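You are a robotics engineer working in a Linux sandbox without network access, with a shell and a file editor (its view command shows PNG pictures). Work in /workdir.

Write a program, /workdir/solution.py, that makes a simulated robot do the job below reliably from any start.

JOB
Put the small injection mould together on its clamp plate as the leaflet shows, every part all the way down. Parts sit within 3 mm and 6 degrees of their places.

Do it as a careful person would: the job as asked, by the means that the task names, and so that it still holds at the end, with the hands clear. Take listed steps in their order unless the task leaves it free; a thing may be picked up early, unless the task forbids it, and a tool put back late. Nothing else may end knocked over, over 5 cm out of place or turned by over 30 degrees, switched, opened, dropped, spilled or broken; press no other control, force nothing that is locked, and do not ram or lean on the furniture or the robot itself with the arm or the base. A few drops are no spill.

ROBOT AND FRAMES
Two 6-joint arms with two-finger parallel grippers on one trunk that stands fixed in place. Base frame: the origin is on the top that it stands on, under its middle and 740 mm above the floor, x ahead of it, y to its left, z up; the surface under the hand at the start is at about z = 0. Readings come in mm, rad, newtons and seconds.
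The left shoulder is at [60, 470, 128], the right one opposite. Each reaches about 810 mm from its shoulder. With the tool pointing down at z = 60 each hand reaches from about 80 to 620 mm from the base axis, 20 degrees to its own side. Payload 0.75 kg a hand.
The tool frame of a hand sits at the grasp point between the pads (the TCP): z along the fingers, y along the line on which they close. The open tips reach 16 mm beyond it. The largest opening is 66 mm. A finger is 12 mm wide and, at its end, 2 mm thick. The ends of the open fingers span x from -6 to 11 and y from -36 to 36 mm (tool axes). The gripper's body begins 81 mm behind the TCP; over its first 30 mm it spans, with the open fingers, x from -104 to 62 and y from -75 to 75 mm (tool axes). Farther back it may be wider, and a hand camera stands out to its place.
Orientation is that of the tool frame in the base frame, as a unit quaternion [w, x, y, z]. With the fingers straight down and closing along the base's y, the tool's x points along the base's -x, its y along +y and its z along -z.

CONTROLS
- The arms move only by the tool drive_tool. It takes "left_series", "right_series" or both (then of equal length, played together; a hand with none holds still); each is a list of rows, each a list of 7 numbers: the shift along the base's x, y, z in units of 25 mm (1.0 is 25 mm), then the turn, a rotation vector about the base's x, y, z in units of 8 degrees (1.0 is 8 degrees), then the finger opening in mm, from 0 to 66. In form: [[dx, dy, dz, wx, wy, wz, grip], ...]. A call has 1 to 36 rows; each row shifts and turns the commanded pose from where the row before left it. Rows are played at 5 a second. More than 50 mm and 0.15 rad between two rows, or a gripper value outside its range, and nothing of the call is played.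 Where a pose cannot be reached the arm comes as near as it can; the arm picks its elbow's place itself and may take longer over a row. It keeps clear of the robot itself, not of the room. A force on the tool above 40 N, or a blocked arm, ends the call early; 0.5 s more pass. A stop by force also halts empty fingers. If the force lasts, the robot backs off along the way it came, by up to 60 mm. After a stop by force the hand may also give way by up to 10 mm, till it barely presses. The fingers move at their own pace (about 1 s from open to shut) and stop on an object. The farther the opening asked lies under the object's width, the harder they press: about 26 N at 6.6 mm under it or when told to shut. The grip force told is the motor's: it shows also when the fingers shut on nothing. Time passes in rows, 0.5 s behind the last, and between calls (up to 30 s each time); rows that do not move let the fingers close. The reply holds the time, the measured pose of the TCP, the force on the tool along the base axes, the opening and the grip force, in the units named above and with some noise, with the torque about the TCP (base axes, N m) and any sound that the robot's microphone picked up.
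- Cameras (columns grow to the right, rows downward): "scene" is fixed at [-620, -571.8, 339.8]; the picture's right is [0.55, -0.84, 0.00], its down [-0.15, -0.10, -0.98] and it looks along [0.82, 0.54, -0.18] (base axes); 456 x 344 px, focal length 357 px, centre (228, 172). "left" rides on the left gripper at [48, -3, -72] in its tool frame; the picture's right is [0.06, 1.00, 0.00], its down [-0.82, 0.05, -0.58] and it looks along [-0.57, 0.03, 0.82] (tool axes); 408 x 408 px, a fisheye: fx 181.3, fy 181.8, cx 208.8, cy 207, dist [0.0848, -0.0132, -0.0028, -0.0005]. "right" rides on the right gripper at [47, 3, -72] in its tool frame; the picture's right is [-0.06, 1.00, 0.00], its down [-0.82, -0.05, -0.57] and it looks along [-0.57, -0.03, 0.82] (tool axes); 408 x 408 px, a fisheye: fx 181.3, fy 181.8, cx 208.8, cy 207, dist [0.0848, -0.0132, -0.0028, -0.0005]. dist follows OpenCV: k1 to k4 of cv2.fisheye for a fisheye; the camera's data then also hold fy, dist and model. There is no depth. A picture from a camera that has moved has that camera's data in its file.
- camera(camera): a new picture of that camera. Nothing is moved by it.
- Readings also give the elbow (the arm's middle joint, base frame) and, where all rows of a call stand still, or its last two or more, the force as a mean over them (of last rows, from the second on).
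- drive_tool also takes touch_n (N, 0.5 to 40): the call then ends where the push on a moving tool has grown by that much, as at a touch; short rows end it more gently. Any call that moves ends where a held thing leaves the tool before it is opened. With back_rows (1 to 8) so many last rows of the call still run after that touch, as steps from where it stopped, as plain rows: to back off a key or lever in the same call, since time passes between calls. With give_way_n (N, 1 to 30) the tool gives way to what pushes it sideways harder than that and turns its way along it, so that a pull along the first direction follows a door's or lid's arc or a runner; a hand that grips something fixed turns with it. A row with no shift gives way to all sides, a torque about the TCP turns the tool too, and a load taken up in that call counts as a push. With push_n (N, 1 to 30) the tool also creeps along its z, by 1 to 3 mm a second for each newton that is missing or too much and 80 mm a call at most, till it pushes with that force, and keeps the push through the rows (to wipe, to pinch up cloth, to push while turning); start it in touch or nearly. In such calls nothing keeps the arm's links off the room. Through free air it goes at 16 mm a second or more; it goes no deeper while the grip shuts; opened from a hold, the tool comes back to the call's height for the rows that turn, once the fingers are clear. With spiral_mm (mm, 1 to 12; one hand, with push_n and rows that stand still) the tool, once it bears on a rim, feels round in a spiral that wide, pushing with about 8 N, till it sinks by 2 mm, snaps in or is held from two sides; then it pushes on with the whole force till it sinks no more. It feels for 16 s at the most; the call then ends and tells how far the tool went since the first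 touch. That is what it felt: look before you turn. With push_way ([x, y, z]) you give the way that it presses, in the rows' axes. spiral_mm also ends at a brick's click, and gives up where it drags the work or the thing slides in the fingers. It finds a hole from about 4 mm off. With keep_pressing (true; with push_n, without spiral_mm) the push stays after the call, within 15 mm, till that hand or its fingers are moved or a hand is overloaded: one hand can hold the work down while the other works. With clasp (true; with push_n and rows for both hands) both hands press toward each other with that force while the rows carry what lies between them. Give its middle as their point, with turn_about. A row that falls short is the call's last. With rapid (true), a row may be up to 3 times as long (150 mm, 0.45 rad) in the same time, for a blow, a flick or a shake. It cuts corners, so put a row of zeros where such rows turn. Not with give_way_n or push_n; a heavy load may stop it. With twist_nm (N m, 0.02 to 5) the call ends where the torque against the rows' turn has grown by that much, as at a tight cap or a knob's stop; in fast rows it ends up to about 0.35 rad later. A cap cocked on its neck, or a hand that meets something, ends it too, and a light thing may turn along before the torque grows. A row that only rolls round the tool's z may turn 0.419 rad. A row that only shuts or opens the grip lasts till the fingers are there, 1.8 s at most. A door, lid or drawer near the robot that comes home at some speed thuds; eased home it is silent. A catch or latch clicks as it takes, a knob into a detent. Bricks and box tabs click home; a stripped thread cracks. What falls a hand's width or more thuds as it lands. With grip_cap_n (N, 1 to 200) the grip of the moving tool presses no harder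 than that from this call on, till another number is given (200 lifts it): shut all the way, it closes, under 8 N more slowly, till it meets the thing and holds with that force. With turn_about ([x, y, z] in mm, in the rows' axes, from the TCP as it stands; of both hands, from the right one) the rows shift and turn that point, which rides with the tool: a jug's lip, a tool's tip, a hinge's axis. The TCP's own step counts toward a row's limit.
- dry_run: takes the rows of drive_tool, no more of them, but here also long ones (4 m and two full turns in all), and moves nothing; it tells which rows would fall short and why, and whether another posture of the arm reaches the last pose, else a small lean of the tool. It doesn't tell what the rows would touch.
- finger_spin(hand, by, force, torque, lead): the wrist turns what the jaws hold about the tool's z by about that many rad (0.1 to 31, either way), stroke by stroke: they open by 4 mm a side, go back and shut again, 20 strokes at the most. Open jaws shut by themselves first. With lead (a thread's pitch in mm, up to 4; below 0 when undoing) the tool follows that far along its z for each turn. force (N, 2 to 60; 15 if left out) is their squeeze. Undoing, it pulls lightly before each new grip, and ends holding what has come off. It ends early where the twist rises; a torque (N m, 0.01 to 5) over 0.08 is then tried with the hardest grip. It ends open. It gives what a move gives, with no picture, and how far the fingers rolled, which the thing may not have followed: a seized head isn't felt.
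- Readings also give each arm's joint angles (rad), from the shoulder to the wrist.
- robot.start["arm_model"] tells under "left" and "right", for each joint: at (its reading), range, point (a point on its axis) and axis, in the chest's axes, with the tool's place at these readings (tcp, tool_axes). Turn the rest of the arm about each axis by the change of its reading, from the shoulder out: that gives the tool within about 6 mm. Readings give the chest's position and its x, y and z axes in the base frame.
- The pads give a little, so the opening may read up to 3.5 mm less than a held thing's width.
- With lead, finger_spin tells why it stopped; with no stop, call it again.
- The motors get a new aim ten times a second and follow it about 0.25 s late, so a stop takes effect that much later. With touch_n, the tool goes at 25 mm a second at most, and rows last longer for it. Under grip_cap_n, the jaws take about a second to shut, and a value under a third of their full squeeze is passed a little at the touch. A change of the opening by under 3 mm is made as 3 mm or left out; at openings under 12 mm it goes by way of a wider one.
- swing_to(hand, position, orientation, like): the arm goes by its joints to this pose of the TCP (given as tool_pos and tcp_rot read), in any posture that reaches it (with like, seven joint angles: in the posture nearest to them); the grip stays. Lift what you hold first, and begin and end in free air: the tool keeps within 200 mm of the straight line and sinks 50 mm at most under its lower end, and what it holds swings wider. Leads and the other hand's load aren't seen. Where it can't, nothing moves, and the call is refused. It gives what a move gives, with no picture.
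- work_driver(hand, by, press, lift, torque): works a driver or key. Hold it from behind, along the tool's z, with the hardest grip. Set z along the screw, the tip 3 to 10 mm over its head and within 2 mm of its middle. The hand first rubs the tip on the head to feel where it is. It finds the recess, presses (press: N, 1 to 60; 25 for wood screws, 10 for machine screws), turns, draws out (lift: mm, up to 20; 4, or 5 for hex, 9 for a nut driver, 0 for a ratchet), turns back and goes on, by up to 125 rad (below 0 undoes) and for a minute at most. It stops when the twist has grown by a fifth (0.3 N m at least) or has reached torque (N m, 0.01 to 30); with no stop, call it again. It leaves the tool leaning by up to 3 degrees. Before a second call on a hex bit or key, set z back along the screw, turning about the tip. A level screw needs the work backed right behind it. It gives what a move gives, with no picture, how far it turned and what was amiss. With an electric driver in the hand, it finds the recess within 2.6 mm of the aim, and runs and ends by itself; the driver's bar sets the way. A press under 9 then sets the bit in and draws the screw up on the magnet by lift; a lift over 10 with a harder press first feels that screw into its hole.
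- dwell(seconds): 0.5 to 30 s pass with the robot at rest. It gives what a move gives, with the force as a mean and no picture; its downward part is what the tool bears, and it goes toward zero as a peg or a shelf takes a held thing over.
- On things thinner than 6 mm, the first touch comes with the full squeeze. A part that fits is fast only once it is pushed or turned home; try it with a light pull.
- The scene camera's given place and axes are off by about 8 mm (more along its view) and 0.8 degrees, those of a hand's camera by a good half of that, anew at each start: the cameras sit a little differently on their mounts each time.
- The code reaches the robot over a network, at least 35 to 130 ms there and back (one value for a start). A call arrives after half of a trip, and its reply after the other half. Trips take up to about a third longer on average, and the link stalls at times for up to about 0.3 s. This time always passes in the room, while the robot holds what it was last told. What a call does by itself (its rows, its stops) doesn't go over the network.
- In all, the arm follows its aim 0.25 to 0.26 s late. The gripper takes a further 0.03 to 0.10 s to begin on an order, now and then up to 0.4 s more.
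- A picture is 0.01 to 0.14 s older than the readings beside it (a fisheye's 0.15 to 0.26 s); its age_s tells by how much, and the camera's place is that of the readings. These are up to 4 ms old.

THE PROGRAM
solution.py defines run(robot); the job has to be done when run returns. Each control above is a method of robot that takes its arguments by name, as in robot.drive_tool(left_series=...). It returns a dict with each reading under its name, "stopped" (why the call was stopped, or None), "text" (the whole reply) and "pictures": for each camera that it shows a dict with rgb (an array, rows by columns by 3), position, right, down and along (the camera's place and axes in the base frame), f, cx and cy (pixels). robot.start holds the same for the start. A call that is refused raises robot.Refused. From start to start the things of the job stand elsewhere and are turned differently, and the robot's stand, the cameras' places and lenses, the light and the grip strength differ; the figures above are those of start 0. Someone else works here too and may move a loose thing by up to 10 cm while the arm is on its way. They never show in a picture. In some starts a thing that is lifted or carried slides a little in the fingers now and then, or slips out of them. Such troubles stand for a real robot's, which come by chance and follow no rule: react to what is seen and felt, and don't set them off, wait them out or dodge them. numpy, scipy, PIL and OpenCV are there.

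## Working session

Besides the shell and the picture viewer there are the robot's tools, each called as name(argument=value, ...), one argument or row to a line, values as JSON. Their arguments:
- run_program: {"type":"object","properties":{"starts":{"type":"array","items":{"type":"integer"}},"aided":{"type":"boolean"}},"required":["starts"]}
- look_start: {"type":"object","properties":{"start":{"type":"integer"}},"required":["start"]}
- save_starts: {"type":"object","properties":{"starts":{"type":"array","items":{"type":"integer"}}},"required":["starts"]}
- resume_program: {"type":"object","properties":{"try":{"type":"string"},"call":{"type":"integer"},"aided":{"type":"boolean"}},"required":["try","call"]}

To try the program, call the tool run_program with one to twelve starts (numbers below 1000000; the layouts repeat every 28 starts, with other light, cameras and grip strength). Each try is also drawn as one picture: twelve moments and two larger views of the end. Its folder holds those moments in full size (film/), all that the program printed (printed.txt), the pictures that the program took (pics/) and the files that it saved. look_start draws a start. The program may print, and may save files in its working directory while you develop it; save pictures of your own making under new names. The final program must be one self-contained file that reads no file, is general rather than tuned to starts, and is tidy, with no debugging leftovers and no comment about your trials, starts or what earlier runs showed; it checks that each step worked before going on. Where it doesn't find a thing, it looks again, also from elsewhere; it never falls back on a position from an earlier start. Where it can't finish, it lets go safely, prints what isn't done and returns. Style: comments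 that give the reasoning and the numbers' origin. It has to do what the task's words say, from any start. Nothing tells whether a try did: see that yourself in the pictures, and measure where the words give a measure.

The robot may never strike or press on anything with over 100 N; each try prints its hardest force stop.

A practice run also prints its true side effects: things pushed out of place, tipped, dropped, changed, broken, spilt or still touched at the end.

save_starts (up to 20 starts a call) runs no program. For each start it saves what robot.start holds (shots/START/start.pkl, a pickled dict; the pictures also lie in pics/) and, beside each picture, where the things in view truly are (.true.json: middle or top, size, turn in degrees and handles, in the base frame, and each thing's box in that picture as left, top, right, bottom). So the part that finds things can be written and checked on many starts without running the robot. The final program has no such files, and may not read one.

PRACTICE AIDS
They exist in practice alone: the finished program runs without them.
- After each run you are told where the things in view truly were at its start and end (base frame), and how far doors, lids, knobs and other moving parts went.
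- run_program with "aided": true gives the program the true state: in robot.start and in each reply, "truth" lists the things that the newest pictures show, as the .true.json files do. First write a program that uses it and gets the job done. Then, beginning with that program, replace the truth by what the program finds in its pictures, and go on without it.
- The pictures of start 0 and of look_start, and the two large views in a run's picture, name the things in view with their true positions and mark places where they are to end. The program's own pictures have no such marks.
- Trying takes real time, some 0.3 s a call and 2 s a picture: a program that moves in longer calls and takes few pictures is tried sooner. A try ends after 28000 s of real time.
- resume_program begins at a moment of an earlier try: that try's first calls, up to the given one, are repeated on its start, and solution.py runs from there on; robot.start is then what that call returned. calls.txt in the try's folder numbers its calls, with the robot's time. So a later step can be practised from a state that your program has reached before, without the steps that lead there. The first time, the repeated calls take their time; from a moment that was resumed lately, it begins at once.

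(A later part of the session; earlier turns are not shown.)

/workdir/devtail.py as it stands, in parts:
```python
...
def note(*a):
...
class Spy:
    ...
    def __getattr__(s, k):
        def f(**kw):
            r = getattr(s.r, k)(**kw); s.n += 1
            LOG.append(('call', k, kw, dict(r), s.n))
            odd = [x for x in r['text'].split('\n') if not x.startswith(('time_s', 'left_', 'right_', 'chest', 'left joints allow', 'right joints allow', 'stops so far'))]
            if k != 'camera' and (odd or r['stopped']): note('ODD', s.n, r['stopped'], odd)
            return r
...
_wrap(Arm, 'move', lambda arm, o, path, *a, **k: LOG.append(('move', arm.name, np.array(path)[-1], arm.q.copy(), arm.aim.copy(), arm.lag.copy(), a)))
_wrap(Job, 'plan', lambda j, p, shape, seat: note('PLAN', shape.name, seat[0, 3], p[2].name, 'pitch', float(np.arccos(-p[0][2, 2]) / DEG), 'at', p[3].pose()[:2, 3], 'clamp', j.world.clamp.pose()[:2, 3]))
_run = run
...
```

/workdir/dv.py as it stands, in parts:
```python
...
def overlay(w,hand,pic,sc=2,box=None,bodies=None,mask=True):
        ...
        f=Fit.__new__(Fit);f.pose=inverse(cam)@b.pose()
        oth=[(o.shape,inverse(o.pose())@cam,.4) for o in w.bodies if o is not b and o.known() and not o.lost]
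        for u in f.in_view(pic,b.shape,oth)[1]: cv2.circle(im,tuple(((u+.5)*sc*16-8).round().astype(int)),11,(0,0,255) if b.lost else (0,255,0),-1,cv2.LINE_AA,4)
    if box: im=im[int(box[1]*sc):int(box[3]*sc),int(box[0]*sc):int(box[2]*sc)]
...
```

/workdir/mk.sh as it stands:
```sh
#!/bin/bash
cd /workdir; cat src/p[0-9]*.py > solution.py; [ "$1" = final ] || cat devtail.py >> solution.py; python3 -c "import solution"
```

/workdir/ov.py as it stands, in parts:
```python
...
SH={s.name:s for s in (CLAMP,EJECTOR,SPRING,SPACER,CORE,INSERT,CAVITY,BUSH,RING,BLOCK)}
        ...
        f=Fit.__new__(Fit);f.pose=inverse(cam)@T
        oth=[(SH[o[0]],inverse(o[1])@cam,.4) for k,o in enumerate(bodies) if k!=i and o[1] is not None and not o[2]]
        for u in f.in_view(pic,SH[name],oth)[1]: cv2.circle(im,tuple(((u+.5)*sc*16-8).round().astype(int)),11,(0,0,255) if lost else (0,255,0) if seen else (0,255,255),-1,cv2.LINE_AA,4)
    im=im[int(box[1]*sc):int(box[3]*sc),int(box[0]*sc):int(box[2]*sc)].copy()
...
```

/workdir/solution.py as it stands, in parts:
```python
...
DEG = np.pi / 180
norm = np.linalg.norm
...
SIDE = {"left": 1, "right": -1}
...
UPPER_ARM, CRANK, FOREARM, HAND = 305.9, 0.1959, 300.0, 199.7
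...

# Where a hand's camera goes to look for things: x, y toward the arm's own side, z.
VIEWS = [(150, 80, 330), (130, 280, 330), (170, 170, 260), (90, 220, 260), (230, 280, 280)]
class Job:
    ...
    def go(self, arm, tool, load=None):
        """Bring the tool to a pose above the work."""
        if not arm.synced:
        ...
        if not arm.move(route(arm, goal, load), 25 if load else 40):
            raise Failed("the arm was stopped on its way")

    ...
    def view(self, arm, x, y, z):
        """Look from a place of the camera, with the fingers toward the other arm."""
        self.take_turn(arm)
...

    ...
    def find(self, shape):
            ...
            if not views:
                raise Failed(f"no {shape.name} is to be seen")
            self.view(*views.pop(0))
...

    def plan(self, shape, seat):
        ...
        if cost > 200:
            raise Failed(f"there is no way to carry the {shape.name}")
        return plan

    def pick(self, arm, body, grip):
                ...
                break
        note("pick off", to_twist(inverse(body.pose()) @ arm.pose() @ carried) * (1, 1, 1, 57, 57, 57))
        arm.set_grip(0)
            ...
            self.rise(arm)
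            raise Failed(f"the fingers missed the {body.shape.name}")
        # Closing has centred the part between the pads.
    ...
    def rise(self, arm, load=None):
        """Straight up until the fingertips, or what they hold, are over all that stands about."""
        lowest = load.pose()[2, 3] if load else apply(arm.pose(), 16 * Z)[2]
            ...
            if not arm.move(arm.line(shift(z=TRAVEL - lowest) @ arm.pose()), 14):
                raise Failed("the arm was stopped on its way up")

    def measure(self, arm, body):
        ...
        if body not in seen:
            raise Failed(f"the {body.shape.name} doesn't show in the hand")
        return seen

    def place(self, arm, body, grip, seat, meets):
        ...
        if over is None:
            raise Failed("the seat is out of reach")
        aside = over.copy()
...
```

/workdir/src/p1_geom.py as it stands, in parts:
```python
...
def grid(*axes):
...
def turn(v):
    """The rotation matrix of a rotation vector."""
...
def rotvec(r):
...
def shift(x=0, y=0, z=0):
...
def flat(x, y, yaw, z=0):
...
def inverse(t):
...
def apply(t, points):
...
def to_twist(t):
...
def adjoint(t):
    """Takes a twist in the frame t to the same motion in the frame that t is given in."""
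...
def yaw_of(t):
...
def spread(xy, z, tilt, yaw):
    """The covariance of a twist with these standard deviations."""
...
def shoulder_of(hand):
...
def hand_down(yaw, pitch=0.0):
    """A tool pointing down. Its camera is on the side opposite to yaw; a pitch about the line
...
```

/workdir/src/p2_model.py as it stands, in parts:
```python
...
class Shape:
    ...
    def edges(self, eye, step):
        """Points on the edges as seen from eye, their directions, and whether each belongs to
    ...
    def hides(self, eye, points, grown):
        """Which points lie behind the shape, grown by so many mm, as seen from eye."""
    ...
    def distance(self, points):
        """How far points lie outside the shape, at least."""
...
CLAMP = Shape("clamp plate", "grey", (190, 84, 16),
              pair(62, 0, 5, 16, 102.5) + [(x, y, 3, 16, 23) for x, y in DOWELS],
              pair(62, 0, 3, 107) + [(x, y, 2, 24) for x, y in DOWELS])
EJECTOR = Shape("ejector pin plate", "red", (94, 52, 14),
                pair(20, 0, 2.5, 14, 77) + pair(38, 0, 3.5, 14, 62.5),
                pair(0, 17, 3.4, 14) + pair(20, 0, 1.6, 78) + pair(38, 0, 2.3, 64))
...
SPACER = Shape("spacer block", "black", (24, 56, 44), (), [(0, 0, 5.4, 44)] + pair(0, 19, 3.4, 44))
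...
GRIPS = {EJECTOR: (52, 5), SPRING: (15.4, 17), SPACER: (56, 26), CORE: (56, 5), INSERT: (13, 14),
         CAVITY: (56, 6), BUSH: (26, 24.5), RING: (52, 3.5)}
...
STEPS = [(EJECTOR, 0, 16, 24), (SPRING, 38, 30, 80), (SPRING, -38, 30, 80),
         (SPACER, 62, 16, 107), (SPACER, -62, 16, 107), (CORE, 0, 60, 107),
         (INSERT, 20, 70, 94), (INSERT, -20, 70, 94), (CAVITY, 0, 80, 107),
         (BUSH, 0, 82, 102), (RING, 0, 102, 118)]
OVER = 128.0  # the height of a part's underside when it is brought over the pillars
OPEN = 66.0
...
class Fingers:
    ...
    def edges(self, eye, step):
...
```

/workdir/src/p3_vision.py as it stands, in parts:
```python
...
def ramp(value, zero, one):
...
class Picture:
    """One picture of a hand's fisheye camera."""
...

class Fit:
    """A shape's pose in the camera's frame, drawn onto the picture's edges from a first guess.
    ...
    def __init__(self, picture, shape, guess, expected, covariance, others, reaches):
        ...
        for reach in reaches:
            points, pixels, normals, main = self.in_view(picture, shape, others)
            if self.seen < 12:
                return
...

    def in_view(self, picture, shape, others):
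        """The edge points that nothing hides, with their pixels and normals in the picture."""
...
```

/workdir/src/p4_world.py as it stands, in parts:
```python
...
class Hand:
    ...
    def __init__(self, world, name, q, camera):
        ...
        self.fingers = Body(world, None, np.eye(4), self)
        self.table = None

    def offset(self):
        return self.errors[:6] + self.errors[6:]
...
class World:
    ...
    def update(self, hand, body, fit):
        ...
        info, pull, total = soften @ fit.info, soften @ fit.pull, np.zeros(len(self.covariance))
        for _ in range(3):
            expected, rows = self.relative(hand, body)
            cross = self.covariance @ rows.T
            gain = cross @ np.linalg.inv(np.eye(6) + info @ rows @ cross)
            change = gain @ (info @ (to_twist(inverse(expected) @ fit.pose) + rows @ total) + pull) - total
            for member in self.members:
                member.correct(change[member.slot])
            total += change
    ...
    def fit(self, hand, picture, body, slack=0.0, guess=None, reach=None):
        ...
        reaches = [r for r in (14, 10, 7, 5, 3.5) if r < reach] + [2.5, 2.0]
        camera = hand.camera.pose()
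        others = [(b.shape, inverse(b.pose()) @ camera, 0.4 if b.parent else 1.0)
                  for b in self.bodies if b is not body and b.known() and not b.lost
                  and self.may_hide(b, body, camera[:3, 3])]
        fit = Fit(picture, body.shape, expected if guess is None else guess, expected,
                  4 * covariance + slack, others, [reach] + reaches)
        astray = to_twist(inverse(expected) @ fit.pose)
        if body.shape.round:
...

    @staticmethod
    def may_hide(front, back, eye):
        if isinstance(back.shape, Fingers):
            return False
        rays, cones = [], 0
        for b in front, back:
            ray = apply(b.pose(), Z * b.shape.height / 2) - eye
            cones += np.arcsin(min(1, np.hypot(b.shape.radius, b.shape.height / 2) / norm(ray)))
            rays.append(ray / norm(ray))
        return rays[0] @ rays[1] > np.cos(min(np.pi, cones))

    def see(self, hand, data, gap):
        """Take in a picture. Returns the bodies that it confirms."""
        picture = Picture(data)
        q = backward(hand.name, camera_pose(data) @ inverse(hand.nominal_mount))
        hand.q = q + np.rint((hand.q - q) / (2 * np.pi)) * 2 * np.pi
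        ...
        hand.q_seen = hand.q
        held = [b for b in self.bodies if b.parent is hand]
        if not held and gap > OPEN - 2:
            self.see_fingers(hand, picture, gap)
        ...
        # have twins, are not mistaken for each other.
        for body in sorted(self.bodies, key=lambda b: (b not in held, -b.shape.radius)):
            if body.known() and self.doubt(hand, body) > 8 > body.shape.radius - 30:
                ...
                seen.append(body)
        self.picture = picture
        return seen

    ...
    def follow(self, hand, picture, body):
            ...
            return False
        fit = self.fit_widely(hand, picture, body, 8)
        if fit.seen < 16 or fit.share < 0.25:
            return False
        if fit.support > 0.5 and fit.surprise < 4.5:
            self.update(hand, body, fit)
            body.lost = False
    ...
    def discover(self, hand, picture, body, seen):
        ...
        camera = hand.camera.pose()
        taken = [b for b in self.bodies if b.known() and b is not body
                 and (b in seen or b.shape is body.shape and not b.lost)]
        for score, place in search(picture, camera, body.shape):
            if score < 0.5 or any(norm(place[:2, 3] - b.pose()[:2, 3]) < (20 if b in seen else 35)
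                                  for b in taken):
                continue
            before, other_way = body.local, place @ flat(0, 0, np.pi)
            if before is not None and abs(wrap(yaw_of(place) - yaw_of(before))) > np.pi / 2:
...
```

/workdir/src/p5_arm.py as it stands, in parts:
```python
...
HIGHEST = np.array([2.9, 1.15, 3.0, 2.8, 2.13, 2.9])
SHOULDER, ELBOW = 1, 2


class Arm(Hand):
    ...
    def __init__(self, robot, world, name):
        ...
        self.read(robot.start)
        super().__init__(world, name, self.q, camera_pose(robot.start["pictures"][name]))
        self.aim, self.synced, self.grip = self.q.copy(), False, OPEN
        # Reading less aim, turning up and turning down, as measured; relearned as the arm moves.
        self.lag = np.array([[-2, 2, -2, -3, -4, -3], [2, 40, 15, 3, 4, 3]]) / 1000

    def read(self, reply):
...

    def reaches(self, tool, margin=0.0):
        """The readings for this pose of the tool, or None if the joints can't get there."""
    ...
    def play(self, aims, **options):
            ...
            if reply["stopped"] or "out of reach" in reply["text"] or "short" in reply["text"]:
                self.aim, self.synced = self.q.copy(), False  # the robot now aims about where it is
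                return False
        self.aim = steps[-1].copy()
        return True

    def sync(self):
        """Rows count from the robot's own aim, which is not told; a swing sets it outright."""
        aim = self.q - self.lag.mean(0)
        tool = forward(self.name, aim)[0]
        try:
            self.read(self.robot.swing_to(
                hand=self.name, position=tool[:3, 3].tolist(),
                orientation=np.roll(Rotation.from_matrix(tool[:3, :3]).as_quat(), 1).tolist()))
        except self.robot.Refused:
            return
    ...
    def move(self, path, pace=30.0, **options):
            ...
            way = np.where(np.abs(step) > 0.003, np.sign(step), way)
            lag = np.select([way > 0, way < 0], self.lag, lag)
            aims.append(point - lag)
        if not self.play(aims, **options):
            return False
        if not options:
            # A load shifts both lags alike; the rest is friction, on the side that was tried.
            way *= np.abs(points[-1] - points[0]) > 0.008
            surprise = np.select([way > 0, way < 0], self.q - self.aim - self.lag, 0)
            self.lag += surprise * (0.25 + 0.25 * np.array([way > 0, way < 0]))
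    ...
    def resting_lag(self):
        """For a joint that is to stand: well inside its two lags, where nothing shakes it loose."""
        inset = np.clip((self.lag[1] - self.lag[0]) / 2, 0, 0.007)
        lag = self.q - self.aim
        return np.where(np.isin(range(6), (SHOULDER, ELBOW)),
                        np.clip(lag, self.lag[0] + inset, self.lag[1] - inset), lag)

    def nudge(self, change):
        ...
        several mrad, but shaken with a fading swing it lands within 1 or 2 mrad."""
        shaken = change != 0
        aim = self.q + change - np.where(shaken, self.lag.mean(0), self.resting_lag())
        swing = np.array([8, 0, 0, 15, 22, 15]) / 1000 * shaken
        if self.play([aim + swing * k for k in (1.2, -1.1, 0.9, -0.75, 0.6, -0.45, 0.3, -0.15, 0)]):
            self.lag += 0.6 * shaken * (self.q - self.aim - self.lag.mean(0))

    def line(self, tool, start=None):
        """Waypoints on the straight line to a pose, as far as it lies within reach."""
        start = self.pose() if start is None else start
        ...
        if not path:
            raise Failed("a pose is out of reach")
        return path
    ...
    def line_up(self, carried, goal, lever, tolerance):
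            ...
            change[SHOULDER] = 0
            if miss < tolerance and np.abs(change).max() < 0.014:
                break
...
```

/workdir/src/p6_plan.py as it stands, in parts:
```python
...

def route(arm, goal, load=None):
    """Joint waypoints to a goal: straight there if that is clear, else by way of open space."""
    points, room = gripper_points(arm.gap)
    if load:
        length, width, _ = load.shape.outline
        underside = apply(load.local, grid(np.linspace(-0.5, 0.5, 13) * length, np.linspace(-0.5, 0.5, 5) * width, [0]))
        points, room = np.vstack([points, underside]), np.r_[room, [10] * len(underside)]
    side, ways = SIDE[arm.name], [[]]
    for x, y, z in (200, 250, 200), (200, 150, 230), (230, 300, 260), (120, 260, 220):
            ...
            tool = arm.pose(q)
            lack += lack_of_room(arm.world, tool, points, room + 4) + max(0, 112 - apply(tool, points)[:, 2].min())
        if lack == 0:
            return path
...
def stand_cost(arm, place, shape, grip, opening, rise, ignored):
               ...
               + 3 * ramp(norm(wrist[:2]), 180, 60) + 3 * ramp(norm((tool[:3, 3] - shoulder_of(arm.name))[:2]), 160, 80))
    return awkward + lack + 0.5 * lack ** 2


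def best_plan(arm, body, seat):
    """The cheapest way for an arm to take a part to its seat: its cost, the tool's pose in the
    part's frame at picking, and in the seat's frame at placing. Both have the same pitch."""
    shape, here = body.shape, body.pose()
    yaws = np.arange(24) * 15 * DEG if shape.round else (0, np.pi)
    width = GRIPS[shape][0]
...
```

```bash
cd /workdir && python3 - <<'E'
def sub(p,*pairs):
    s=open(p).read()
    for a,b in pairs:
        assert s.count(a)==1,(p,a,s.count(a))
        s=s.replace(a,b)
    open(p,'w').write(s)
# ---- vision: in_view as a function
s=open('src/p3_vision.py').read()
a=s.index('    def in_view(self, picture, shape, others):')
s=s[:a].rstrip()+'\n'
new='''def in_view(picture, shape, place, others):
    """The edge points that nothing hides of a shape at this place in the camera's frame: the
    points, their pixels and normals in the picture, whether they belong to the main body, and
    which share they are of what would show with nothing but the shape's fellows in the way."""
    eye = inverse(place)[:3, 3]
    points, directions, main = shape.edges(eye, min(max(1.0, norm(eye) / 70), shape.radius / 4))
    ahead = apply(place, points)
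    pixels = picture.project(ahead)
    along = picture.project(ahead + 0.1 * directions @ place[:3, :3].T) - pixels
    length = norm(along, axis=1) + 1e-9
    normals = along[:, ::-1] * (-1, 1) / length[:, None]
    # An edge that points at the camera has no usable direction.
    front = length > 0.025 * picture.focal[0] / norm(ahead, axis=1)
    if isinstance(shape, Fingers):
        keep = front & picture.at(picture.lens, pixels)
        return points[keep], pixels[keep], normals[keep], main[keep], keep.mean()
    front &= ~shape.hides(eye, points, -0.15)
    keep = front & picture.at(picture.free, pixels)
    for other, camera, grown, fellow in others:
        hidden = other.hides(camera[:3, 3], apply(camera, ahead), grown)
        keep &= ~hidden
        front &= ~(hidden & fellow)
    share = (keep & main).sum() / max(1, (front & main).sum())
    points, pixels, normals, main = points[keep], pixels[keep], normals[keep], main[keep]
    # Blur merges edges that run within 3.5 px of each other: only a silhouette counts there.
    apart = pixels[None] - pixels[:, None]
    across = np.abs((apart * normals[:, None]).sum(2))
    crowded = ((across > 0.2) & (across < 3.5) & (np.abs(normals @ normals.T) > 0.9)
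               & ((apart ** 2).sum(2) - across ** 2 < 2.0) & (main[None] >= main[:, None]))
    beside = [shape.hides(eye, eye + 999 * picture.rays(pixels + s * normals) @ place[:3, :3], 0)
              for s in (-0.5, 0.5)]
    keep = ~crowded.any(1) | (beside[0] != beside[1])
    return points[keep], pixels[keep], normals[keep], main[keep], share


class Fit:'''
s=s.replace('class Fit:',new)
s=s.replace('''            points, pixels, normals, main = self.in_view(picture, shape, others)
''','''            points, pixels, normals, main, self.share = in_view(picture, shape, self.pose, others)
            self.seen = len(points)
''')
open('src/p3_vision.py','w').write(s)
sub('src/p4_world.py',
('''        camera = hand.camera.pose()
        others = [(b.shape, inverse(b.pose()) @ camera, 0.4 if b.parent else 1.0)
                  for b in self.bodies if b is not body and b.known() and not b.lost
                  and self.may_hide(b, body, camera[:3, 3])]
        fit = Fit(picture, body.shape, expected if guess is None else guess, expected,
                  4 * covariance + slack, others, [reach] + reaches)
''','''        fit = Fit(picture, body.shape, expected if guess is None else guess, expected,
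                  4 * covariance + slack, self.in_front(hand, body), [reach] + reaches)
'''),
('''    @staticmethod
    def may_hide(front, back, eye):
        if isinstance(back.shape, Fingers):
            return False
        rays, cones = [], 0
        for b in front, back:
            ray = apply(b.pose(), Z * b.shape.height / 2) - eye
            cones += np.arcsin(min(1, np.hypot(b.shape.radius, b.shape.height / 2) / norm(ray)))
            rays.append(ray / norm(ray))
        return rays[0] @ rays[1] > np.cos(min(np.pi, cones))
''','''    def in_front(self, hand, body):
        """What may hide a body: each shape, the camera in its frame, a margin, and whether it
        is a fellow on the same clamp plate."""
        camera, others = hand.camera.pose(), []

        def cone(b):
            ray = apply(b.pose(), Z * b.shape.height / 2) - camera[:3, 3]
            size = np.hypot(b.shape.radius, b.shape.height / 2)
            return ray / norm(ray), np.arcsin(min(1, size / norm(ray)))

        for b in self.bodies if body in self.bodies else ():
            if b is not body and b.known() and not b.lost:
                (ray, angle), (other_ray, other_angle) = cone(body), cone(b)
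                if ray @ other_ray > np.cos(angle + other_angle):
                    others.append((b.shape, inverse(b.pose()) @ camera, 0.4 if b.parent else 1.0,
                                   body is self.clamp and b.parent is body))
        return others

    def share_from(self, hand, q, body):
        """How much of a body's outline the hand's camera would see from these joints."""
        kept, hand.q = hand.q, q
        hand.picture.mask_fingers(hand.camera.local, hand.gap)
        share = in_view(hand.picture, body.shape, self.relative(hand, body)[0], self.in_front(hand, body))[4]
        hand.q = kept
        return share
'''),
("        picture = Picture(data)\n","        picture = hand.picture = Picture(data)\n"),
("        self.picture = picture\n",""),
("        self.table = None\n","        self.table = self.picture = None\n"),
('''        fit = self.fit_widely(hand, picture, body, 8)
        if fit.seen < 16 or fit.share < 0.25:
            return False
        if fit.support > 0.5 and fit.surprise < 4.5:
''','''        fit = self.fit_widely(hand, picture, body, 8 if self.doubt(hand, body) < 3.5 else 40)
        if fit.seen < 16 or fit.share < 0.25:
            return False
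        if fit.support > 0.8 and 4.5 < fit.surprise < 9:
            # This is the thing all right, so it was nudged or the arm sags more than thought.
            body.loosen(spread(1.0, 0.3, 0.003, 0.015))
            hand.forget(0.5)
            fit = self.fit(hand, picture, body, guess=fit.pose, reach=2.5)
        if fit.support > 0.5 and fit.surprise < (6 if fit.support > 0.8 else 4.5):
'''),
('''        for score, place in search(picture, camera, body.shape):
            if score < 0.5 or any(norm(place[:2, 3] - b.pose()[:2, 3]) < (20 if b in seen else 35)
                                  for b in taken):
                continue
''','''        places = [place for score, place in search(picture, camera, body.shape) if score > 0.5]
        # A clamp plate with parts on it is known by the uppermost plate, which has no table round it.
        for plate in [b for b in self.bodies if b.parent is body and b.shape.radius > 50]:
            places += [place @ inverse(plate.local)
                       for score, place in search(picture, camera, plate.shape, plate.local[2, 3]) if score > 0.15]
        for place in places:
            if any(norm(place[:2, 3] - b.pose()[:2, 3]) < (20 if b in seen else 35) for b in taken):
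                continue
'''),
("        taken = [b for b in self.bodies if b.known() and b is not body\n","        taken = [b for b in self.bodies if b.known() and body not in (b, b.parent) and b.parent is not hand\n"),
)
sub('src/p5_arm.py',
('''        # Reading less aim, turning up and turning down, as measured; relearned as the arm moves.
        self.lag = np.array([[-2, 2, -2, -3, -4, -3], [2, 40, 15, 3, 4, 3]]) / 1000
''','''        # The lags as measured, with no overhang; they are relearned as the arm moves.
        self.lag = np.array([[-3, 0, -3, -3, -3, -3], [3, 12, 13, 3, 5, 3]]) / 1000
'''),
('''    def reaches(self, tool''','''    def lags(self, q):
        """Reading less aim for each joint, as it turns up and as it turns down. The shoulder's
        two grow by 6 and 33 mrad for each 300 mm that the arm's weight hangs out."""
        overhang = UPPER_ARM * np.sin(q[1] + CRANK) + 0.6 * FOREARM * np.sin(q[1] + q[2])
        return self.lag + np.outer([0.006, 0.033], np.eye(6)[SHOULDER]) * overhang / 300

    def reaches(self, tool'''),
('''                self.aim, self.synced = self.q.copy(), False  # the robot now aims about where it is
                return False
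''','''                self.aim, self.synced = self.q.copy(), False  # the robot now aims about where it is
                self.sync()
                return False
'''),
('''        aim = self.q - self.lag.mean(0)
''','''        aim, side = self.q - self.lags(self.q).mean(0), -SIDE[self.name]
'''),
('''                hand=self.name, position=tool[:3, 3].tolist(),
''','''                hand=self.name, position=tool[:3, 3].tolist(),
                like=np.insert(aim * (side, 1, 1, side, 1, side), 2, 0).tolist(),
'''),
("            lag = np.select([way > 0, way < 0], self.lag, lag)\n","            lag = np.select([way > 0, way < 0], self.lags(point), lag)\n"),
("        if not options:\n","        if self.synced and not options:\n"),
("self.q - self.aim - self.lag, 0)","self.q - self.aim - self.lags(self.q), 0)"),
('''        inset = np.clip((self.lag[1] - self.lag[0]) / 2, 0, 0.007)
        lag = self.q - self.aim
        return np.where(np.isin(range(6), (SHOULDER, ELBOW)),
                        np.clip(lag, self.lag[0] + inset, self.lag[1] - inset), lag)
''','''        low, high = self.lags(self.q)
        inset, lag = np.minimum((high - low) / 2, 0.008), self.q - self.aim
        return np.where(HEAVY, np.clip(lag, low + inset, high - inset), lag)
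'''),
("SHOULDER, ELBOW = 1, 2\n","SHOULDER, ELBOW = 1, 2\nHEAVY = np.isin(range(6), (SHOULDER, ELBOW))\n"),
('''        shaken = change != 0
''','''        shaken, before = change != 0, self.q
'''),
('''            self.lag += 0.6 * shaken * (self.q - self.aim - self.lag.mean(0))
''','''            self.lag += 0.6 * shaken * (self.q - self.aim - self.lag.mean(0))
            # A heavy joint that crept was not resting between its lags: they lie that way.
            self.lag += 1.2 * HEAVY * (self.q - before)
'''),
('''        for _ in range(3):
            change, height, miss = self.correction(carried, goal, lever)
            lean = norm(rotvec(self.pose(self.q + change)[:3, :3].T @ tool[:3, :3]))
            if 2.5 < height < 12 and miss < 8 and lean < 1.0 * DEG:
                break
            self.move(self.line(self.pose(q)), 10)
''','''        for _ in range(5):
            change, height, miss = self.correction(carried, goal, lever)
            lean = norm(rotvec(self.pose(self.q + change)[:3, :3].T @ tool[:3, :3]))
            if miss > 8 or lean > 1.0 * DEG or height > 20:
                self.move(self.line(self.pose(q)), 10)
            elif not 2.5 < height < 13:
                self.sink(carried, height - 7)
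            else:
                break
'''),
("np.abs(change).max() < 0.014","np.abs(change[3:5]).max() < 0.014"),
)
sub('src/p6_plan.py',
('''def route(arm, goal, load=None):
    """Joint waypoints to a goal: straight there if that is clear, else by way of open space."""
    points, room = gripper_points(arm.gap)
    if load:
        length, width, _ = load.shape.outline
        underside = apply(load.local, grid(np.linspace(-0.5, 0.5, 13) * length, np.linspace(-0.5, 0.5, 5) * width, [0]))
        points, room = np.vstack([points, underside]), np.r_[room, [10] * len(underside)]
''','''def past_the_work(points):
    """How far points reach into the back of the table, where the leaflet may stand: its foot is
    280 mm or more ahead, and it leans back by 0.7 mm for each mm of its 265 mm height."""
    return np.max(points[:, 0] - 270 - 0.7 * points[:, 2], where=points[:, 2] < 280, initial=0)


def envelope(arm):
    """Points on the gripper and under its load, and the room that each should have under way."""
    points, room = gripper_points(arm.gap)
    if arm.load():
        length, width, _ = arm.load().shape.outline
        underside = grid(np.linspace(-0.5, 0.5, 13) * length, np.linspace(-0.5, 0.5, 5) * width, [0])
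        points, room = np.vstack([points, apply(arm.load().local, underside)]), np.r_[room, [10] * len(underside)]
    return points, room + 4


def vantage(arm, q, body, least):
    """Joints from which a body shows past the fingers and their load: q with the waist alone
    turned, so that the tool is at least so many mm aside."""
    points, room = envelope(arm)
    radius = norm((arm.pose(q)[:3, 3] - shoulder_of(arm.name))[:2])
    options = []
    for aside in range(-160, 161, 20):
        there = q + np.eye(6)[0] * aside / radius
        tool = arm.pose(there)
        options.append((abs(aside) / 50 + 99 * (abs(aside) < least)
                        + lack_of_room(arm.world, tool, points, room) + past_the_work(apply(tool, points)) / 15
                        + 12 * ramp(arm.world.share_from(arm, there, body), 0.65, 0.2), there))
    return min(options, key=lambda option: option[0])[1]


def route(arm, goal):
    """Joint waypoints to a goal: straight there if that is clear, else by way of open space."""
    points, room = envelope(arm)
'''),
('''            lack += lack_of_room(arm.world, tool, points, room + 4) + max(0, 112 - apply(tool, points)[:, 2].min())
''','''            lack += (lack_of_room(arm.world, tool, points, room) + max(0, 112 - apply(tool, points)[:, 2].min())
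                     + past_the_work(apply(tool, points)) / 100)
'''),
("    return awkward + lack + 0.5 * lack ** 2\n","    return awkward + lack + 0.5 * lack ** 2 + past_the_work(apply(tool, points)) / 30\n"),
('''def best_plan(arm, body, seat):
    """The cheapest way for an arm to take a part to its seat: its cost, the tool's pose in the
    part's frame at picking, and in the seat's frame at placing. Both have the same pitch."""
    shape, here = body.shape, body.pose()
''','''def free_spots(world, body, near):
    """Poses on the table where a part has room all round, the nearest to a point first."""
    spots = grid(range(0, 261, 20), range(-340, 341, 20), [0])
    room = np.minimum(distance_to_post(spots) - 40, 300 - spots[:, 0])
    for other in world.bodies:
        if other.known() and other is not body and not isinstance(other.parent, Hand):
            room = np.minimum(room, other.shape.distance(apply(inverse(other.pose()), spots)))
    cost = norm(spots[:, :2] - near, axis=1) + 8 * np.maximum(0, body.shape.radius + 30 - room)
    return [flat(x, y, yaw_of(body.pose())) for x, y, _ in spots[np.argsort(cost)]]


def best_plan(arm, body, here, seat):
    """The cheapest way for an arm to take a part from here to a seat: its cost, the tool's pose
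    in the part's frame at picking, and in the seat's frame at placing. Both have the same pitch."""
    shape = body.shape
'''),
)
sub('src/p4_world.py',
('''    def offset(self):''','''    def load(self):
        return next((b for b in self.world.bodies if b.parent is self), None)

    def offset(self):'''),
('''        held = [b for b in self.bodies if b.parent is hand]
        if not held and gap''','''        if not hand.load() and gap'''),
("(b not in held, -b.shape.radius)","(b.parent is not hand, -b.shape.radius)"),
)
E
cat > src/p7_job.py <<'E'

# ---------------------------------------------------------------------------------------------
# The job
# ---------------------------------------------------------------------------------------------

# Where a hand's camera goes to look for things: x, y toward the arm's own side, z.
VIEWS = [(150, 80, 330), (130, 280, 330), (170, 170, 260), (90, 220, 260), (230, 280, 280)]


def lever_of(shape):
    """How far from a part's middle a wrong turn of it begins to matter."""
    return {EJECTOR: 17, SPACER: 12}.get(shape, 8 if shape.round else 62)


class Job:
    def __init__(self, robot):
        self.world = World()
        self.arms = [Arm(robot, self.world, name) for name in SIDE]
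        self.busy = list(self.arms)  # the arms that are not parked
        self.seated = []
        for arm in self.arms:
            self.world.see_fingers(arm, Picture(robot.start["pictures"][arm.name]), arm.gap)

    # Getting about

    def go(self, arm, tool):
        """Bring the tool to a pose above the work."""
        if not arm.synced:
            arm.sync()
        goal = arm.reaches(tool, -0.04)
        if goal is None:
            raise Failed("a pose is out of reach")
        if not arm.move(route(arm, goal), 25 if arm.load() else 40):
            raise Failed("the arm was stopped on its way")

    def rise(self, arm):
        """Straight up until the fingertips, or what they hold, are over all that stands about."""
        lowest = arm.load().pose()[2, 3] if arm.load() else apply(arm.pose(), 16 * Z)[2]
        if lowest < OVER - 5 and not arm.move(arm.line(shift(z=TRAVEL - lowest) @ arm.pose()), 14):
            raise Failed("the arm was stopped on its way up")

    def park(self, arm):
        side = SIDE[arm.name]
        self.rise(arm)
        self.go(arm, pose(hand_down(-side * 30 * DEG), (250, side * 480, 290)))
        self.busy.remove(arm)

    def take_turn(self, arm):
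        """Only one arm is out at a time. It begins with its fingers open."""
        for other in list(self.busy):
            if other is not arm:
                self.park(other)
        self.busy = [arm]
        self.rise(arm)
        if arm.grip < OPEN:
            arm.set_grip(OPEN)

    # Finding things

    def view(self, arm, x, y, z):
        """Look from a place of the camera, with the fingers toward the other arm."""
        self.take_turn(arm)
        self.go(arm, pose(hand_down(-SIDE[arm.name] * 90 * DEG), (x, y, z)) @ shift(*-arm.nominal_mount[:3, 3]))
        return arm.look()

    def survey(self):
        for arm in self.arms[::-1]:
            self.park(arm)
        for arm in self.arms:
            for x, y, z in VIEWS[:2]:
                self.view(arm, x, SIDE[arm.name] * y, z)

    def find(self, shape):
        """The bodies of a shape that are yet to be fitted, after looking from place to place
        until there is one."""
        bodies = [b for b in self.world.bodies if b.shape is shape and b not in self.seated]
        views = [(arm, x, SIDE[arm.name] * y, z) for arm in self.arms for x, y, z in VIEWS]
        last = [b.pose()[:2, 3] for b in bodies if b.known()]
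        if last:
            views.sort(key=lambda view: norm(last[0] - view[1:3]))
        while True:
            found = [b for b in bodies if b.known() and not b.lost and not (b.parent and b.parent.lost)]
            if found:
                return found
            if not views:
                raise Failed(f"no {shape.name} is to be seen")
            self.view(*views.pop(0))

    def plan(self, shape, seat):
        """Choose the arm, the part, the grips for taking and for putting, and a spot on the table
        if the part has to go by way of one, since no arm gets it to the seat in one go."""
        self.find(CLAMP)
        bodies, seat = self.find(shape), self.world.clamp.pose() @ seat
        options = [(*best_plan(arm, body, body.pose(), seat), arm, body, None)
                   for body in bodies for arm in self.arms]
        if min(option[0] for option in options) > 30:
            body = bodies[0]
            for spot in free_spots(self.world, body, (seat[:2, 3] + body.pose()[:2, 3]) / 2)[:12:3]:
                onward = min(best_plan(arm, body, spot, seat)[0] for arm in self.arms)
                for arm in self.arms:
                    cost, take, put = best_plan(arm, body, body.pose(), spot)
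                    options.append((cost + onward + 15, take, put, arm, body, spot))
        cost, *plan = min(options, key=lambda option: option[0] + (option[3] not in self.busy))
        if cost > 300:
            raise Failed(f"there is no way to carry the {shape.name}")
        return plan

    # Handling a part

    def pick(self, arm, body, grip):
        """Take a part and lift it, after two looks at it on the way down."""
        (width, tips), carried, planned = GRIPS[body.shape], inverse(grip), body.pose()
        self.take_turn(arm)

        def check():
            if body not in arm.look() or norm(body.pose()[:2, 3] - planned[:2, 3]) > 12:
                raise Failed(f"the {body.shape.name} is not where it was")

        self.go(arm, shift(z=max(TRAVEL - planned[2, 3], 45)) @ planned @ grip)
        check()
        arm.grip = min(OPEN, width + 16)
        arm.move(arm.line(shift(z=45) @ body.pose() @ grip), 20)
        check()
        lever = 8 if body.shape.round else 30
        if body.shape.outline[2] - tips > 6:
            arm.line_up(carried, shift(z=body.shape.outline[2] - tips) @ body.pose(), lever, 1.5)
        arm.line_up(carried, body.pose(), lever, 2.0)
        for _ in range(3):
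            height = arm.correction(carried, body.pose(), lever)[1]
            if height < 1.5 or not arm.sink(carried, height, touch_n=10):
                break
        note("pick off", to_twist(inverse(body.pose()) @ arm.pose() @ carried) * (1, 1, 1, 57, 57, 57))
        arm.set_grip(0)
        if abs(arm.gap + 1.5 - width) > 3.5:
            arm.set_grip(width + 16)
            raise Failed(f"the fingers missed the {body.shape.name}")
        # Closing has centred the part between the pads.
        local = inverse(arm.pose()) @ body.pose()
        local[1, 3] = 0
        body.put(local, arm, np.zeros((6, 6)))
        self.let_slide(body, (1.5, 0.6, 1.5, 0.02, 0.025, 0.02))
        arm.forget(0.3)
        self.rise(arm)
        self.measure(arm)

    @staticmethod
    def let_slide(body, by):
        """Allow for a held part's having moved between the pads by this much, in tool axes."""
        a = adjoint(inverse(body.local) @ shift(*PAD))
        body.loosen(a @ np.diag(np.square(by)) @ a.T)

    def measure(self, arm):
        """Look, and make sure of how the held part sits. Returns all that is seen."""
        body = arm.load()
        for slide in (0.3, 0.2, 0.3, 0.004, 0.008, 0.004), (3, 0.3, 3, 0.01, 0.08, 0.01), (7, 0.3, 6, 0.02, 0.2, 0.02):
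            if arm.gap < GRIPS[body.shape][0] - 7:
                break
            self.let_slide(body, slide)
            seen = arm.look()
            if body in seen:
                return seen
        raise Failed(f"the {body.shape.name} doesn't show in the hand")

    def release(self, arm, parent, local, doubt):
        body = arm.load()
        arm.set_grip(GRIPS[body.shape][0] + 12)
        body.put(local, parent, doubt)
        arm.forget(0.3)
        self.rise(arm)
        arm.set_grip(OPEN)

    def set_down(self, arm, spot):
        """Put the held part on the table. Returns False if something is in the way."""
        body = arm.load()
        tool = spot @ inverse(body.local)
        self.rise(arm)
        self.go(arm, shift(z=TRAVEL) @ tool)
        arm.move(arm.line(shift(z=-12) @ tool), 5, touch_n=10)
        here = body.pose()
        if here[2, 3] > 7:
            return False
        self.release(arm, None, flat(*here[:2, 3], yaw_of(here)), ON_TABLE + spread(2, 0, 0, 0.03))
        return True

    def empty_hands(self):
        """After a failed step: put down what is held, and note what has fallen."""
        for arm in self.arms:
            body = arm.load()
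            if body and arm.gap < GRIPS[body.shape][0] - 7:
                here = body.pose()
                body.put(flat(*here[:2, 3], yaw_of(here)), None, ON_TABLE + spread(2, 0, 0, 0.03))
                body.lost = True
            elif body:
                side, grip = SIDE[arm.name], inverse(body.local)
                spots = [spot @ flat(0, 0, turned) for spot in free_spots(self.world, body, (170, side * 200))[:40:4]
                         for turned in (0, np.pi / 2, -np.pi / 2)]
                spots.sort(key=lambda spot: stand_cost(arm, spot, body.shape, grip, OPEN, TRAVEL, [body]))
                if not any(self.set_down(arm, spot) for spot in spots[:12:4]):
                    raise Failed(f"there is no room to put the {body.shape.name} down")

    def thread(self, arm, seat, meets):
        """Bring the held part over its seat and onto its pins. Returns False if it lands on them."""
        body, clamp = arm.load(), self.world.clamp
        lever = lever_of(body.shape)

        def at(height):
            return clamp.pose() @ shift(z=height - seat[2, 3]) @ seat

        def over():
            q = arm.reaches(at(OVER) @ inverse(body.local), -0.04)
            if q is None:
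                raise Failed("the seat is out of reach")
            return q

        # A held plate hides the mould, so that is measured from beside it. From there the
        # waist alone swings the part over, which leaves the other joints' errors as they are.
        planned = clamp.pose()
        self.rise(arm)
        self.go(arm, arm.pose(vantage(arm, over(), clamp, 0)))
        if clamp not in self.measure(arm) or norm(clamp.pose()[:2, 3] - planned[:2, 3]) > 20:
            raise Failed("the clamp plate is not where it was")
        arm.move([np.r_[over()[0], arm.q[1:]]], 20)
        if meets < 100:
            arm.line_up(body.local, at(OVER - 8), lever, 3.0)
            self.measure(arm)
        arm.line_up(body.local, at(meets), lever, 1.5)
        self.measure(arm)
        miss = arm.line_up(body.local, at(meets), lever, 0.5)
        note("miss", miss, "height", self.height(body) - meets)
        for _ in range(3):
            touched = not arm.sink(body.local, self.height(body) - meets + 6, touch_n=10)
            note("engaged", not touched, self.height(body) - meets, arm.force)
            if self.height(body) < meets - 3.5:
                return True
            if touched:
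                break
        return False

    def height(self, body):
        return (inverse(self.world.clamp.pose()) @ body.pose())[2, 3]

    def lower(self, arm, seat):
        """Slide the held part down its pins until it touches. Where it sticks on the way, it is
        shaken and pushed harder. Returns whether it got down."""
        body = arm.load()
        for force in 10, 10, 18, 28:
            # The arm gives by about 2 mm for each 3 N.
            goal = self.world.clamp.pose() @ shift(z=-force * 2 / 3 - 3) @ seat
            touched = not arm.move(arm.line(goal @ inverse(body.local)), 4, touch_n=force)
            note("lowered", touched, self.height(body) - seat[2, 3], arm.force)
            if self.height(body) < seat[2, 3] + 2.5:
                return True
            here = shift(z=self.height(body) - seat[2, 3]) @ self.world.clamp.pose() @ seat
            change = arm.correction(body.local, here, lever_of(body.shape), (SHOULDER, ELBOW))[0]
            arm.nudge(np.where(HEAVY, 0, change + 1e-6))
        return False

    def inspect(self, arm, body, seat):
        """Whether a part that was let go sits on its seat; None if it doesn't show."""
        for least in 60, 100:
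            arm.move([vantage(arm, arm.q, body, least)])
            if body in arm.look():
                off = to_twist(inverse(seat) @ body.local)
                note("verify", off * (1, 1, 1, 57, 57, 57))
                # Half of the 3 mm and 6 degrees that are allowed.
                return norm(off[:3]) < 1.5 and norm(off[3:5]) < 3 * DEG
            body.loosen(spread(1.0, 5.0, 0.03, 0.02))
        return None

    def place(self, arm, grip, seat, meets):
        body = arm.load()
        # The part keeps its turn in the hand; a round one is taken to have the planned turn.
        facing = yaw_of(grip @ body.local)
        seat = seat @ flat(0, 0, facing if body.shape.round else np.pi * round(facing / np.pi))
        if not any(self.thread(arm, seat, meets) for _ in range(3)):
            raise Failed(f"the {body.shape.name} doesn't go on")
        down = self.lower(arm, seat)
        self.release(arm, self.world.clamp, seat, spread(0.4, 1.0, 0.01, 0.01))
        sits = self.inspect(arm, body, seat)
        if sits is None and down:
            body.put(seat, self.world.clamp, spread(0.4, 0.3, 0.01, 0.01))
        elif not sits:
            raise Failed(f"the {body.shape.name} is not all the way down")
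        self.seated.append(body)

    def fit_part(self, shape, x, z, meets):
        seat, reason = shift(x, 0, z), "it was only moved nearer"
        for _ in range(8):
            try:
                take, put, arm, body, spot = self.plan(shape, seat)
                self.pick(arm, body, take)
                if spot is None:
                    return self.place(arm, put, seat, meets)
                self.set_down(arm, spot @ flat(0, 0, yaw_of(put @ body.local)))
            except Failed as failure:
                reason = failure
                note("FAILED", failure)
            self.empty_hands()
        raise Failed(reason)


def run(robot):
    job = Job(robot)
    try:
        job.survey()
        for step in STEPS:
            job.fit_part(*step)
    except Failed as failure:
        left = ", ".join(step[0].name for step in STEPS[len(job.seated):])
        print(f"Not done: {left} ({failure}).")
    for arm in list(job.busy):
        job.park(arm)
E
python3 - <<'E'
import re
s=open('/workdir/dv.py').read()
s=s.replace("oth=[(o.shape,inverse(o.pose())@cam,.4) for","oth=[(o.shape,inverse(o.pose())@cam,.4,False) for").replace("f.in_view(pic,b.shape,oth)","in_view(pic,b.shape,f.pose,oth)");open('/workdir/dv.py','w').write(s)
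s=open('/workdir/ov.py').read()
s=s.replace("inverse(o[1])@cam,.4)","inverse(o[1])@cam,.4,False)").replace("f.in_view(pic,SH[name],oth)","in_view(pic,SH[name],f.pose,oth)");open('/workdir/ov.py','w').write(s)
s=open('/workdir/devtail.py').read()
s=s.replace("p[2].name, 'pitch'","p[2].name, 'RELAY' if p[4] is not None else '', 'pitch'")
s=s.replace("if k != 'camera' and (odd or r['stopped']): note('ODD', s.n, r['stopped'], odd)","if k != 'camera' and (odd or r['stopped']) and 'changed by as much as was asked' not in str(r['stopped']): note('ODD', s.n, r['stopped'], odd)")
s=s.replace("""            r = getattr(s.r, k)(**kw); s.n += 1
""","""            try: r = getattr(s.r, k)(**kw); s.n += 1
            except s.r.Refused as e: note('REFUSED', s.n, k, e); raise
""")
open('/workdir/devtail.py','w').write(s)
E
./mk.sh && cat t1.py | head -30
```

```text
from dv import *
ims=[]
V='-v' in sys.argv
of=World.fit_widely
def fit(self,hand,pic,body,*a,**k):
    f=of(self,hand,pic,body,*a,**k)
    if V and f.seen>=12: print(f'     {body.shape.name:18s} seen {f.seen:3d} share {f.share:.2f} sup {f.support:.2f} sur {f.surprise:.1f}','G' if 'guess' in k else '')
    return f
World.fit_widely=fit
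os_=search
import dv
def search2(p,c,s,*a):
    r=os_(p,c,s,*a)
    if V: print('   search',s.name,[(round(float(x),2),t[:2,3].round().tolist()) for x,t in r if x>.45])
    return r
dv.search=search2
for run in [a for a in sys.argv[1:] if a[0]!='-']:
    LG=pickle.load(open(f'runs/{run}/log.pkl','rb'));w=World();H={};truth={}
    for e in LG:
        if e['kind']!='pic': continue
        h=e['h'];d=e['r']['pictures'][h];q=unsign(h,e['m'][h+'_joint angles'])
        if h not in H: H[h]=Hand(w,h,q,camera_pose(d))
        H[h].q=q;t0=time.time()
        seen=w.see(H[h],d,e['m'][h+'_finger_gap'])
        for t in e['r']['truth']: truth[t['name'],tuple(t['centre'])]=t
        if V: print(e['name'],f'{time.time()-t0:.1f}s',[b.shape.name[:6] for b in seen],H[h].errors/DEG,to_twist(inverse(H[h].nominal_mount)@H[h].camera.local)*[1,1,1,57,57,57])
        ims.append(overlay(w,H[h],w.picture,1.2,(0,0,408,330)))
    print(run,errs(w,truth.values()))
mont(ims[:16],4)
```

```bash
cd /workdir && wc -l src/*.py solution.py && grep -n "def " src/p7_job.py | wc -l && grep -c "def lags\|def vantage\|def share_from\|def in_view" solution.py && ./mk.sh && python3 -m pyflakes solution.py 2>/dev/null | head; echo built
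```

```text
    17 src/p0_head.py
   127 src/p1_geom.py
   155 src/p2_model.py
   259 src/p3_vision.py
   300 src/p4_world.py
   199 src/p5_arm.py
   154 src/p6_plan.py
   312 src/p7_job.py
  1569 solution.py
  3092 total
26
4
built
```

run_program(
  starts=[2,6],
  aided=true,
)

```text
start 2: the program ran to its end; ended at 797 s after 438 calls; force stops 0; side effects: none; picture: runs/014_start2/film.png
truly, at the start (base frame, mm): mould clamp plate middle [133.0, -3.0, 54.0], turned 96.0 degrees; spacer block middle [238.0, -124.0, 22.0], turned 87.0 degrees; spacer block middle [249.0, -206.0, 22.0], turned 69.0 degrees; ejector pin plate middle [145.0, -273.0, 39.0], turned 74.0 degrees; return spring middle [264.0, 166.0, 31.0], turned 105.0 degrees; return spring middle [253.0, 203.0, 31.0], turned 105.0 degrees; core plate middle [17.0, -162.0, 10.0], turned 100.0 degrees; core insert middle [165.0, 197.0, 12.0], turned 84.0 degrees; cavity plate middle [32.0, 252.0, 11.0], turned 106.0 degrees; sprue bush middle [242.0, 243.0, 30.0], turned 105.0 degrees; locating ring middle [169.0, 314.0, 6.0], turned 97.0 degrees; parts block middle [252.0, 207.0, 13.0], turned 105.0 degrees
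truly, at the end (base frame, mm): mould clamp plate middle [133.0, -3.0, 54.0], turned 96.0 degrees; spacer block middle [127.0, 59.0, 38.0], turned 95.0 degrees; spacer block middle [140.0, -64.0, 38.0], turned 96.0 degrees; ejector pin plate middle [133.0, -2.0, 55.0], turned 96.0 degrees; core plate middle [133.0, -2.0, 70.0], turned 96.0 degrees; cavity plate middle [133.0, -3.0, 91.0], turned 96.0 degrees; sprue bush middle [133.0, -3.0, 100.0], turned 111.0 degrees; locating ring middle [133.0, -3.0, 108.0], turned 87.0 degrees; parts block middle [254.0, 207.0, 13.0], turned 107.0 degrees
solution.py:1020: RuntimeWarning: invalid value encountered in divide
  left = miss - rows[:, SHOULDER] * miss[2] / rows[2, SHOULDER]

start 6: the program ran to its end; ended at 731 s after 382 calls; force stops 0; side effects: none; picture: runs/014_start6/film.png
truly, at the start (base frame, mm): mould clamp plate middle [167.0, 16.0, 54.0], turned -91.0 degrees; spacer block middle [75.0, 105.0, 22.0], turned -59.0 degrees; spacer block middle [36.0, 268.0, 22.0], turned -82.0 degrees; ejector pin plate middle [123.0, 207.0, 39.0], turned -69.0 degrees; return spring middle [15.0, -194.0, 31.0], turned -105.0 degrees; return spring middle [5.0, -231.0, 31.0], turned -105.0 degrees; core plate middle [247.0, 263.0, 10.0], turned -120.0 degrees; core insert middle [166.0, -186.0, 12.0], turned -68.0 degrees; core insert middle [12.0, -98.0, 12.0], turned -123.0 degrees; cavity plate middle [266.0, -251.0, 11.0], turned -86.0 degrees; sprue bush middle [-6.0, -272.0, 30.0], turned -105.0 degrees; locating ring middle [183.0, -273.0, 6.0], turned -84.0 degrees; mould leaflet middle [458.0, 13.0, 133.0], turned -92.0 degrees; parts block middle [4.0, -235.0, 13.0], turned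 -105.0 degrees
truly, at the end (base frame, mm): mould clamp plate middle [166.0, 17.0, 54.0], turned -91.0 degrees; spacer block middle [165.0, -45.0, 38.0], turned -91.0 degrees; spacer block middle [168.0, 78.0, 38.0], turned -92.0 degrees; ejector pin plate middle [166.0, 17.0, 55.0], turned -92.0 degrees; core plate middle [166.0, 16.0, 70.0], turned -91.0 degrees; core insert middle [167.0, 36.0, 83.0], turned -83.0 degrees; core insert middle [166.0, -3.0, 82.0], turned -39.0 degrees; cavity plate middle [167.0, 16.0, 92.0], turned -91.0 degrees; sprue bush middle [167.0, 16.0, 101.0], turned -105.0 degrees; locating ring middle [167.0, 15.0, 109.0], turned -82.0 degrees; parts block middle [4.0, -235.0, 13.0], turned -105.0 degrees
solution.py:1020: RuntimeWarning: invalid value encountered in divide
  left = miss - rows[:, SHOULDER] * miss[2] / rows[2, SHOULDER]
```

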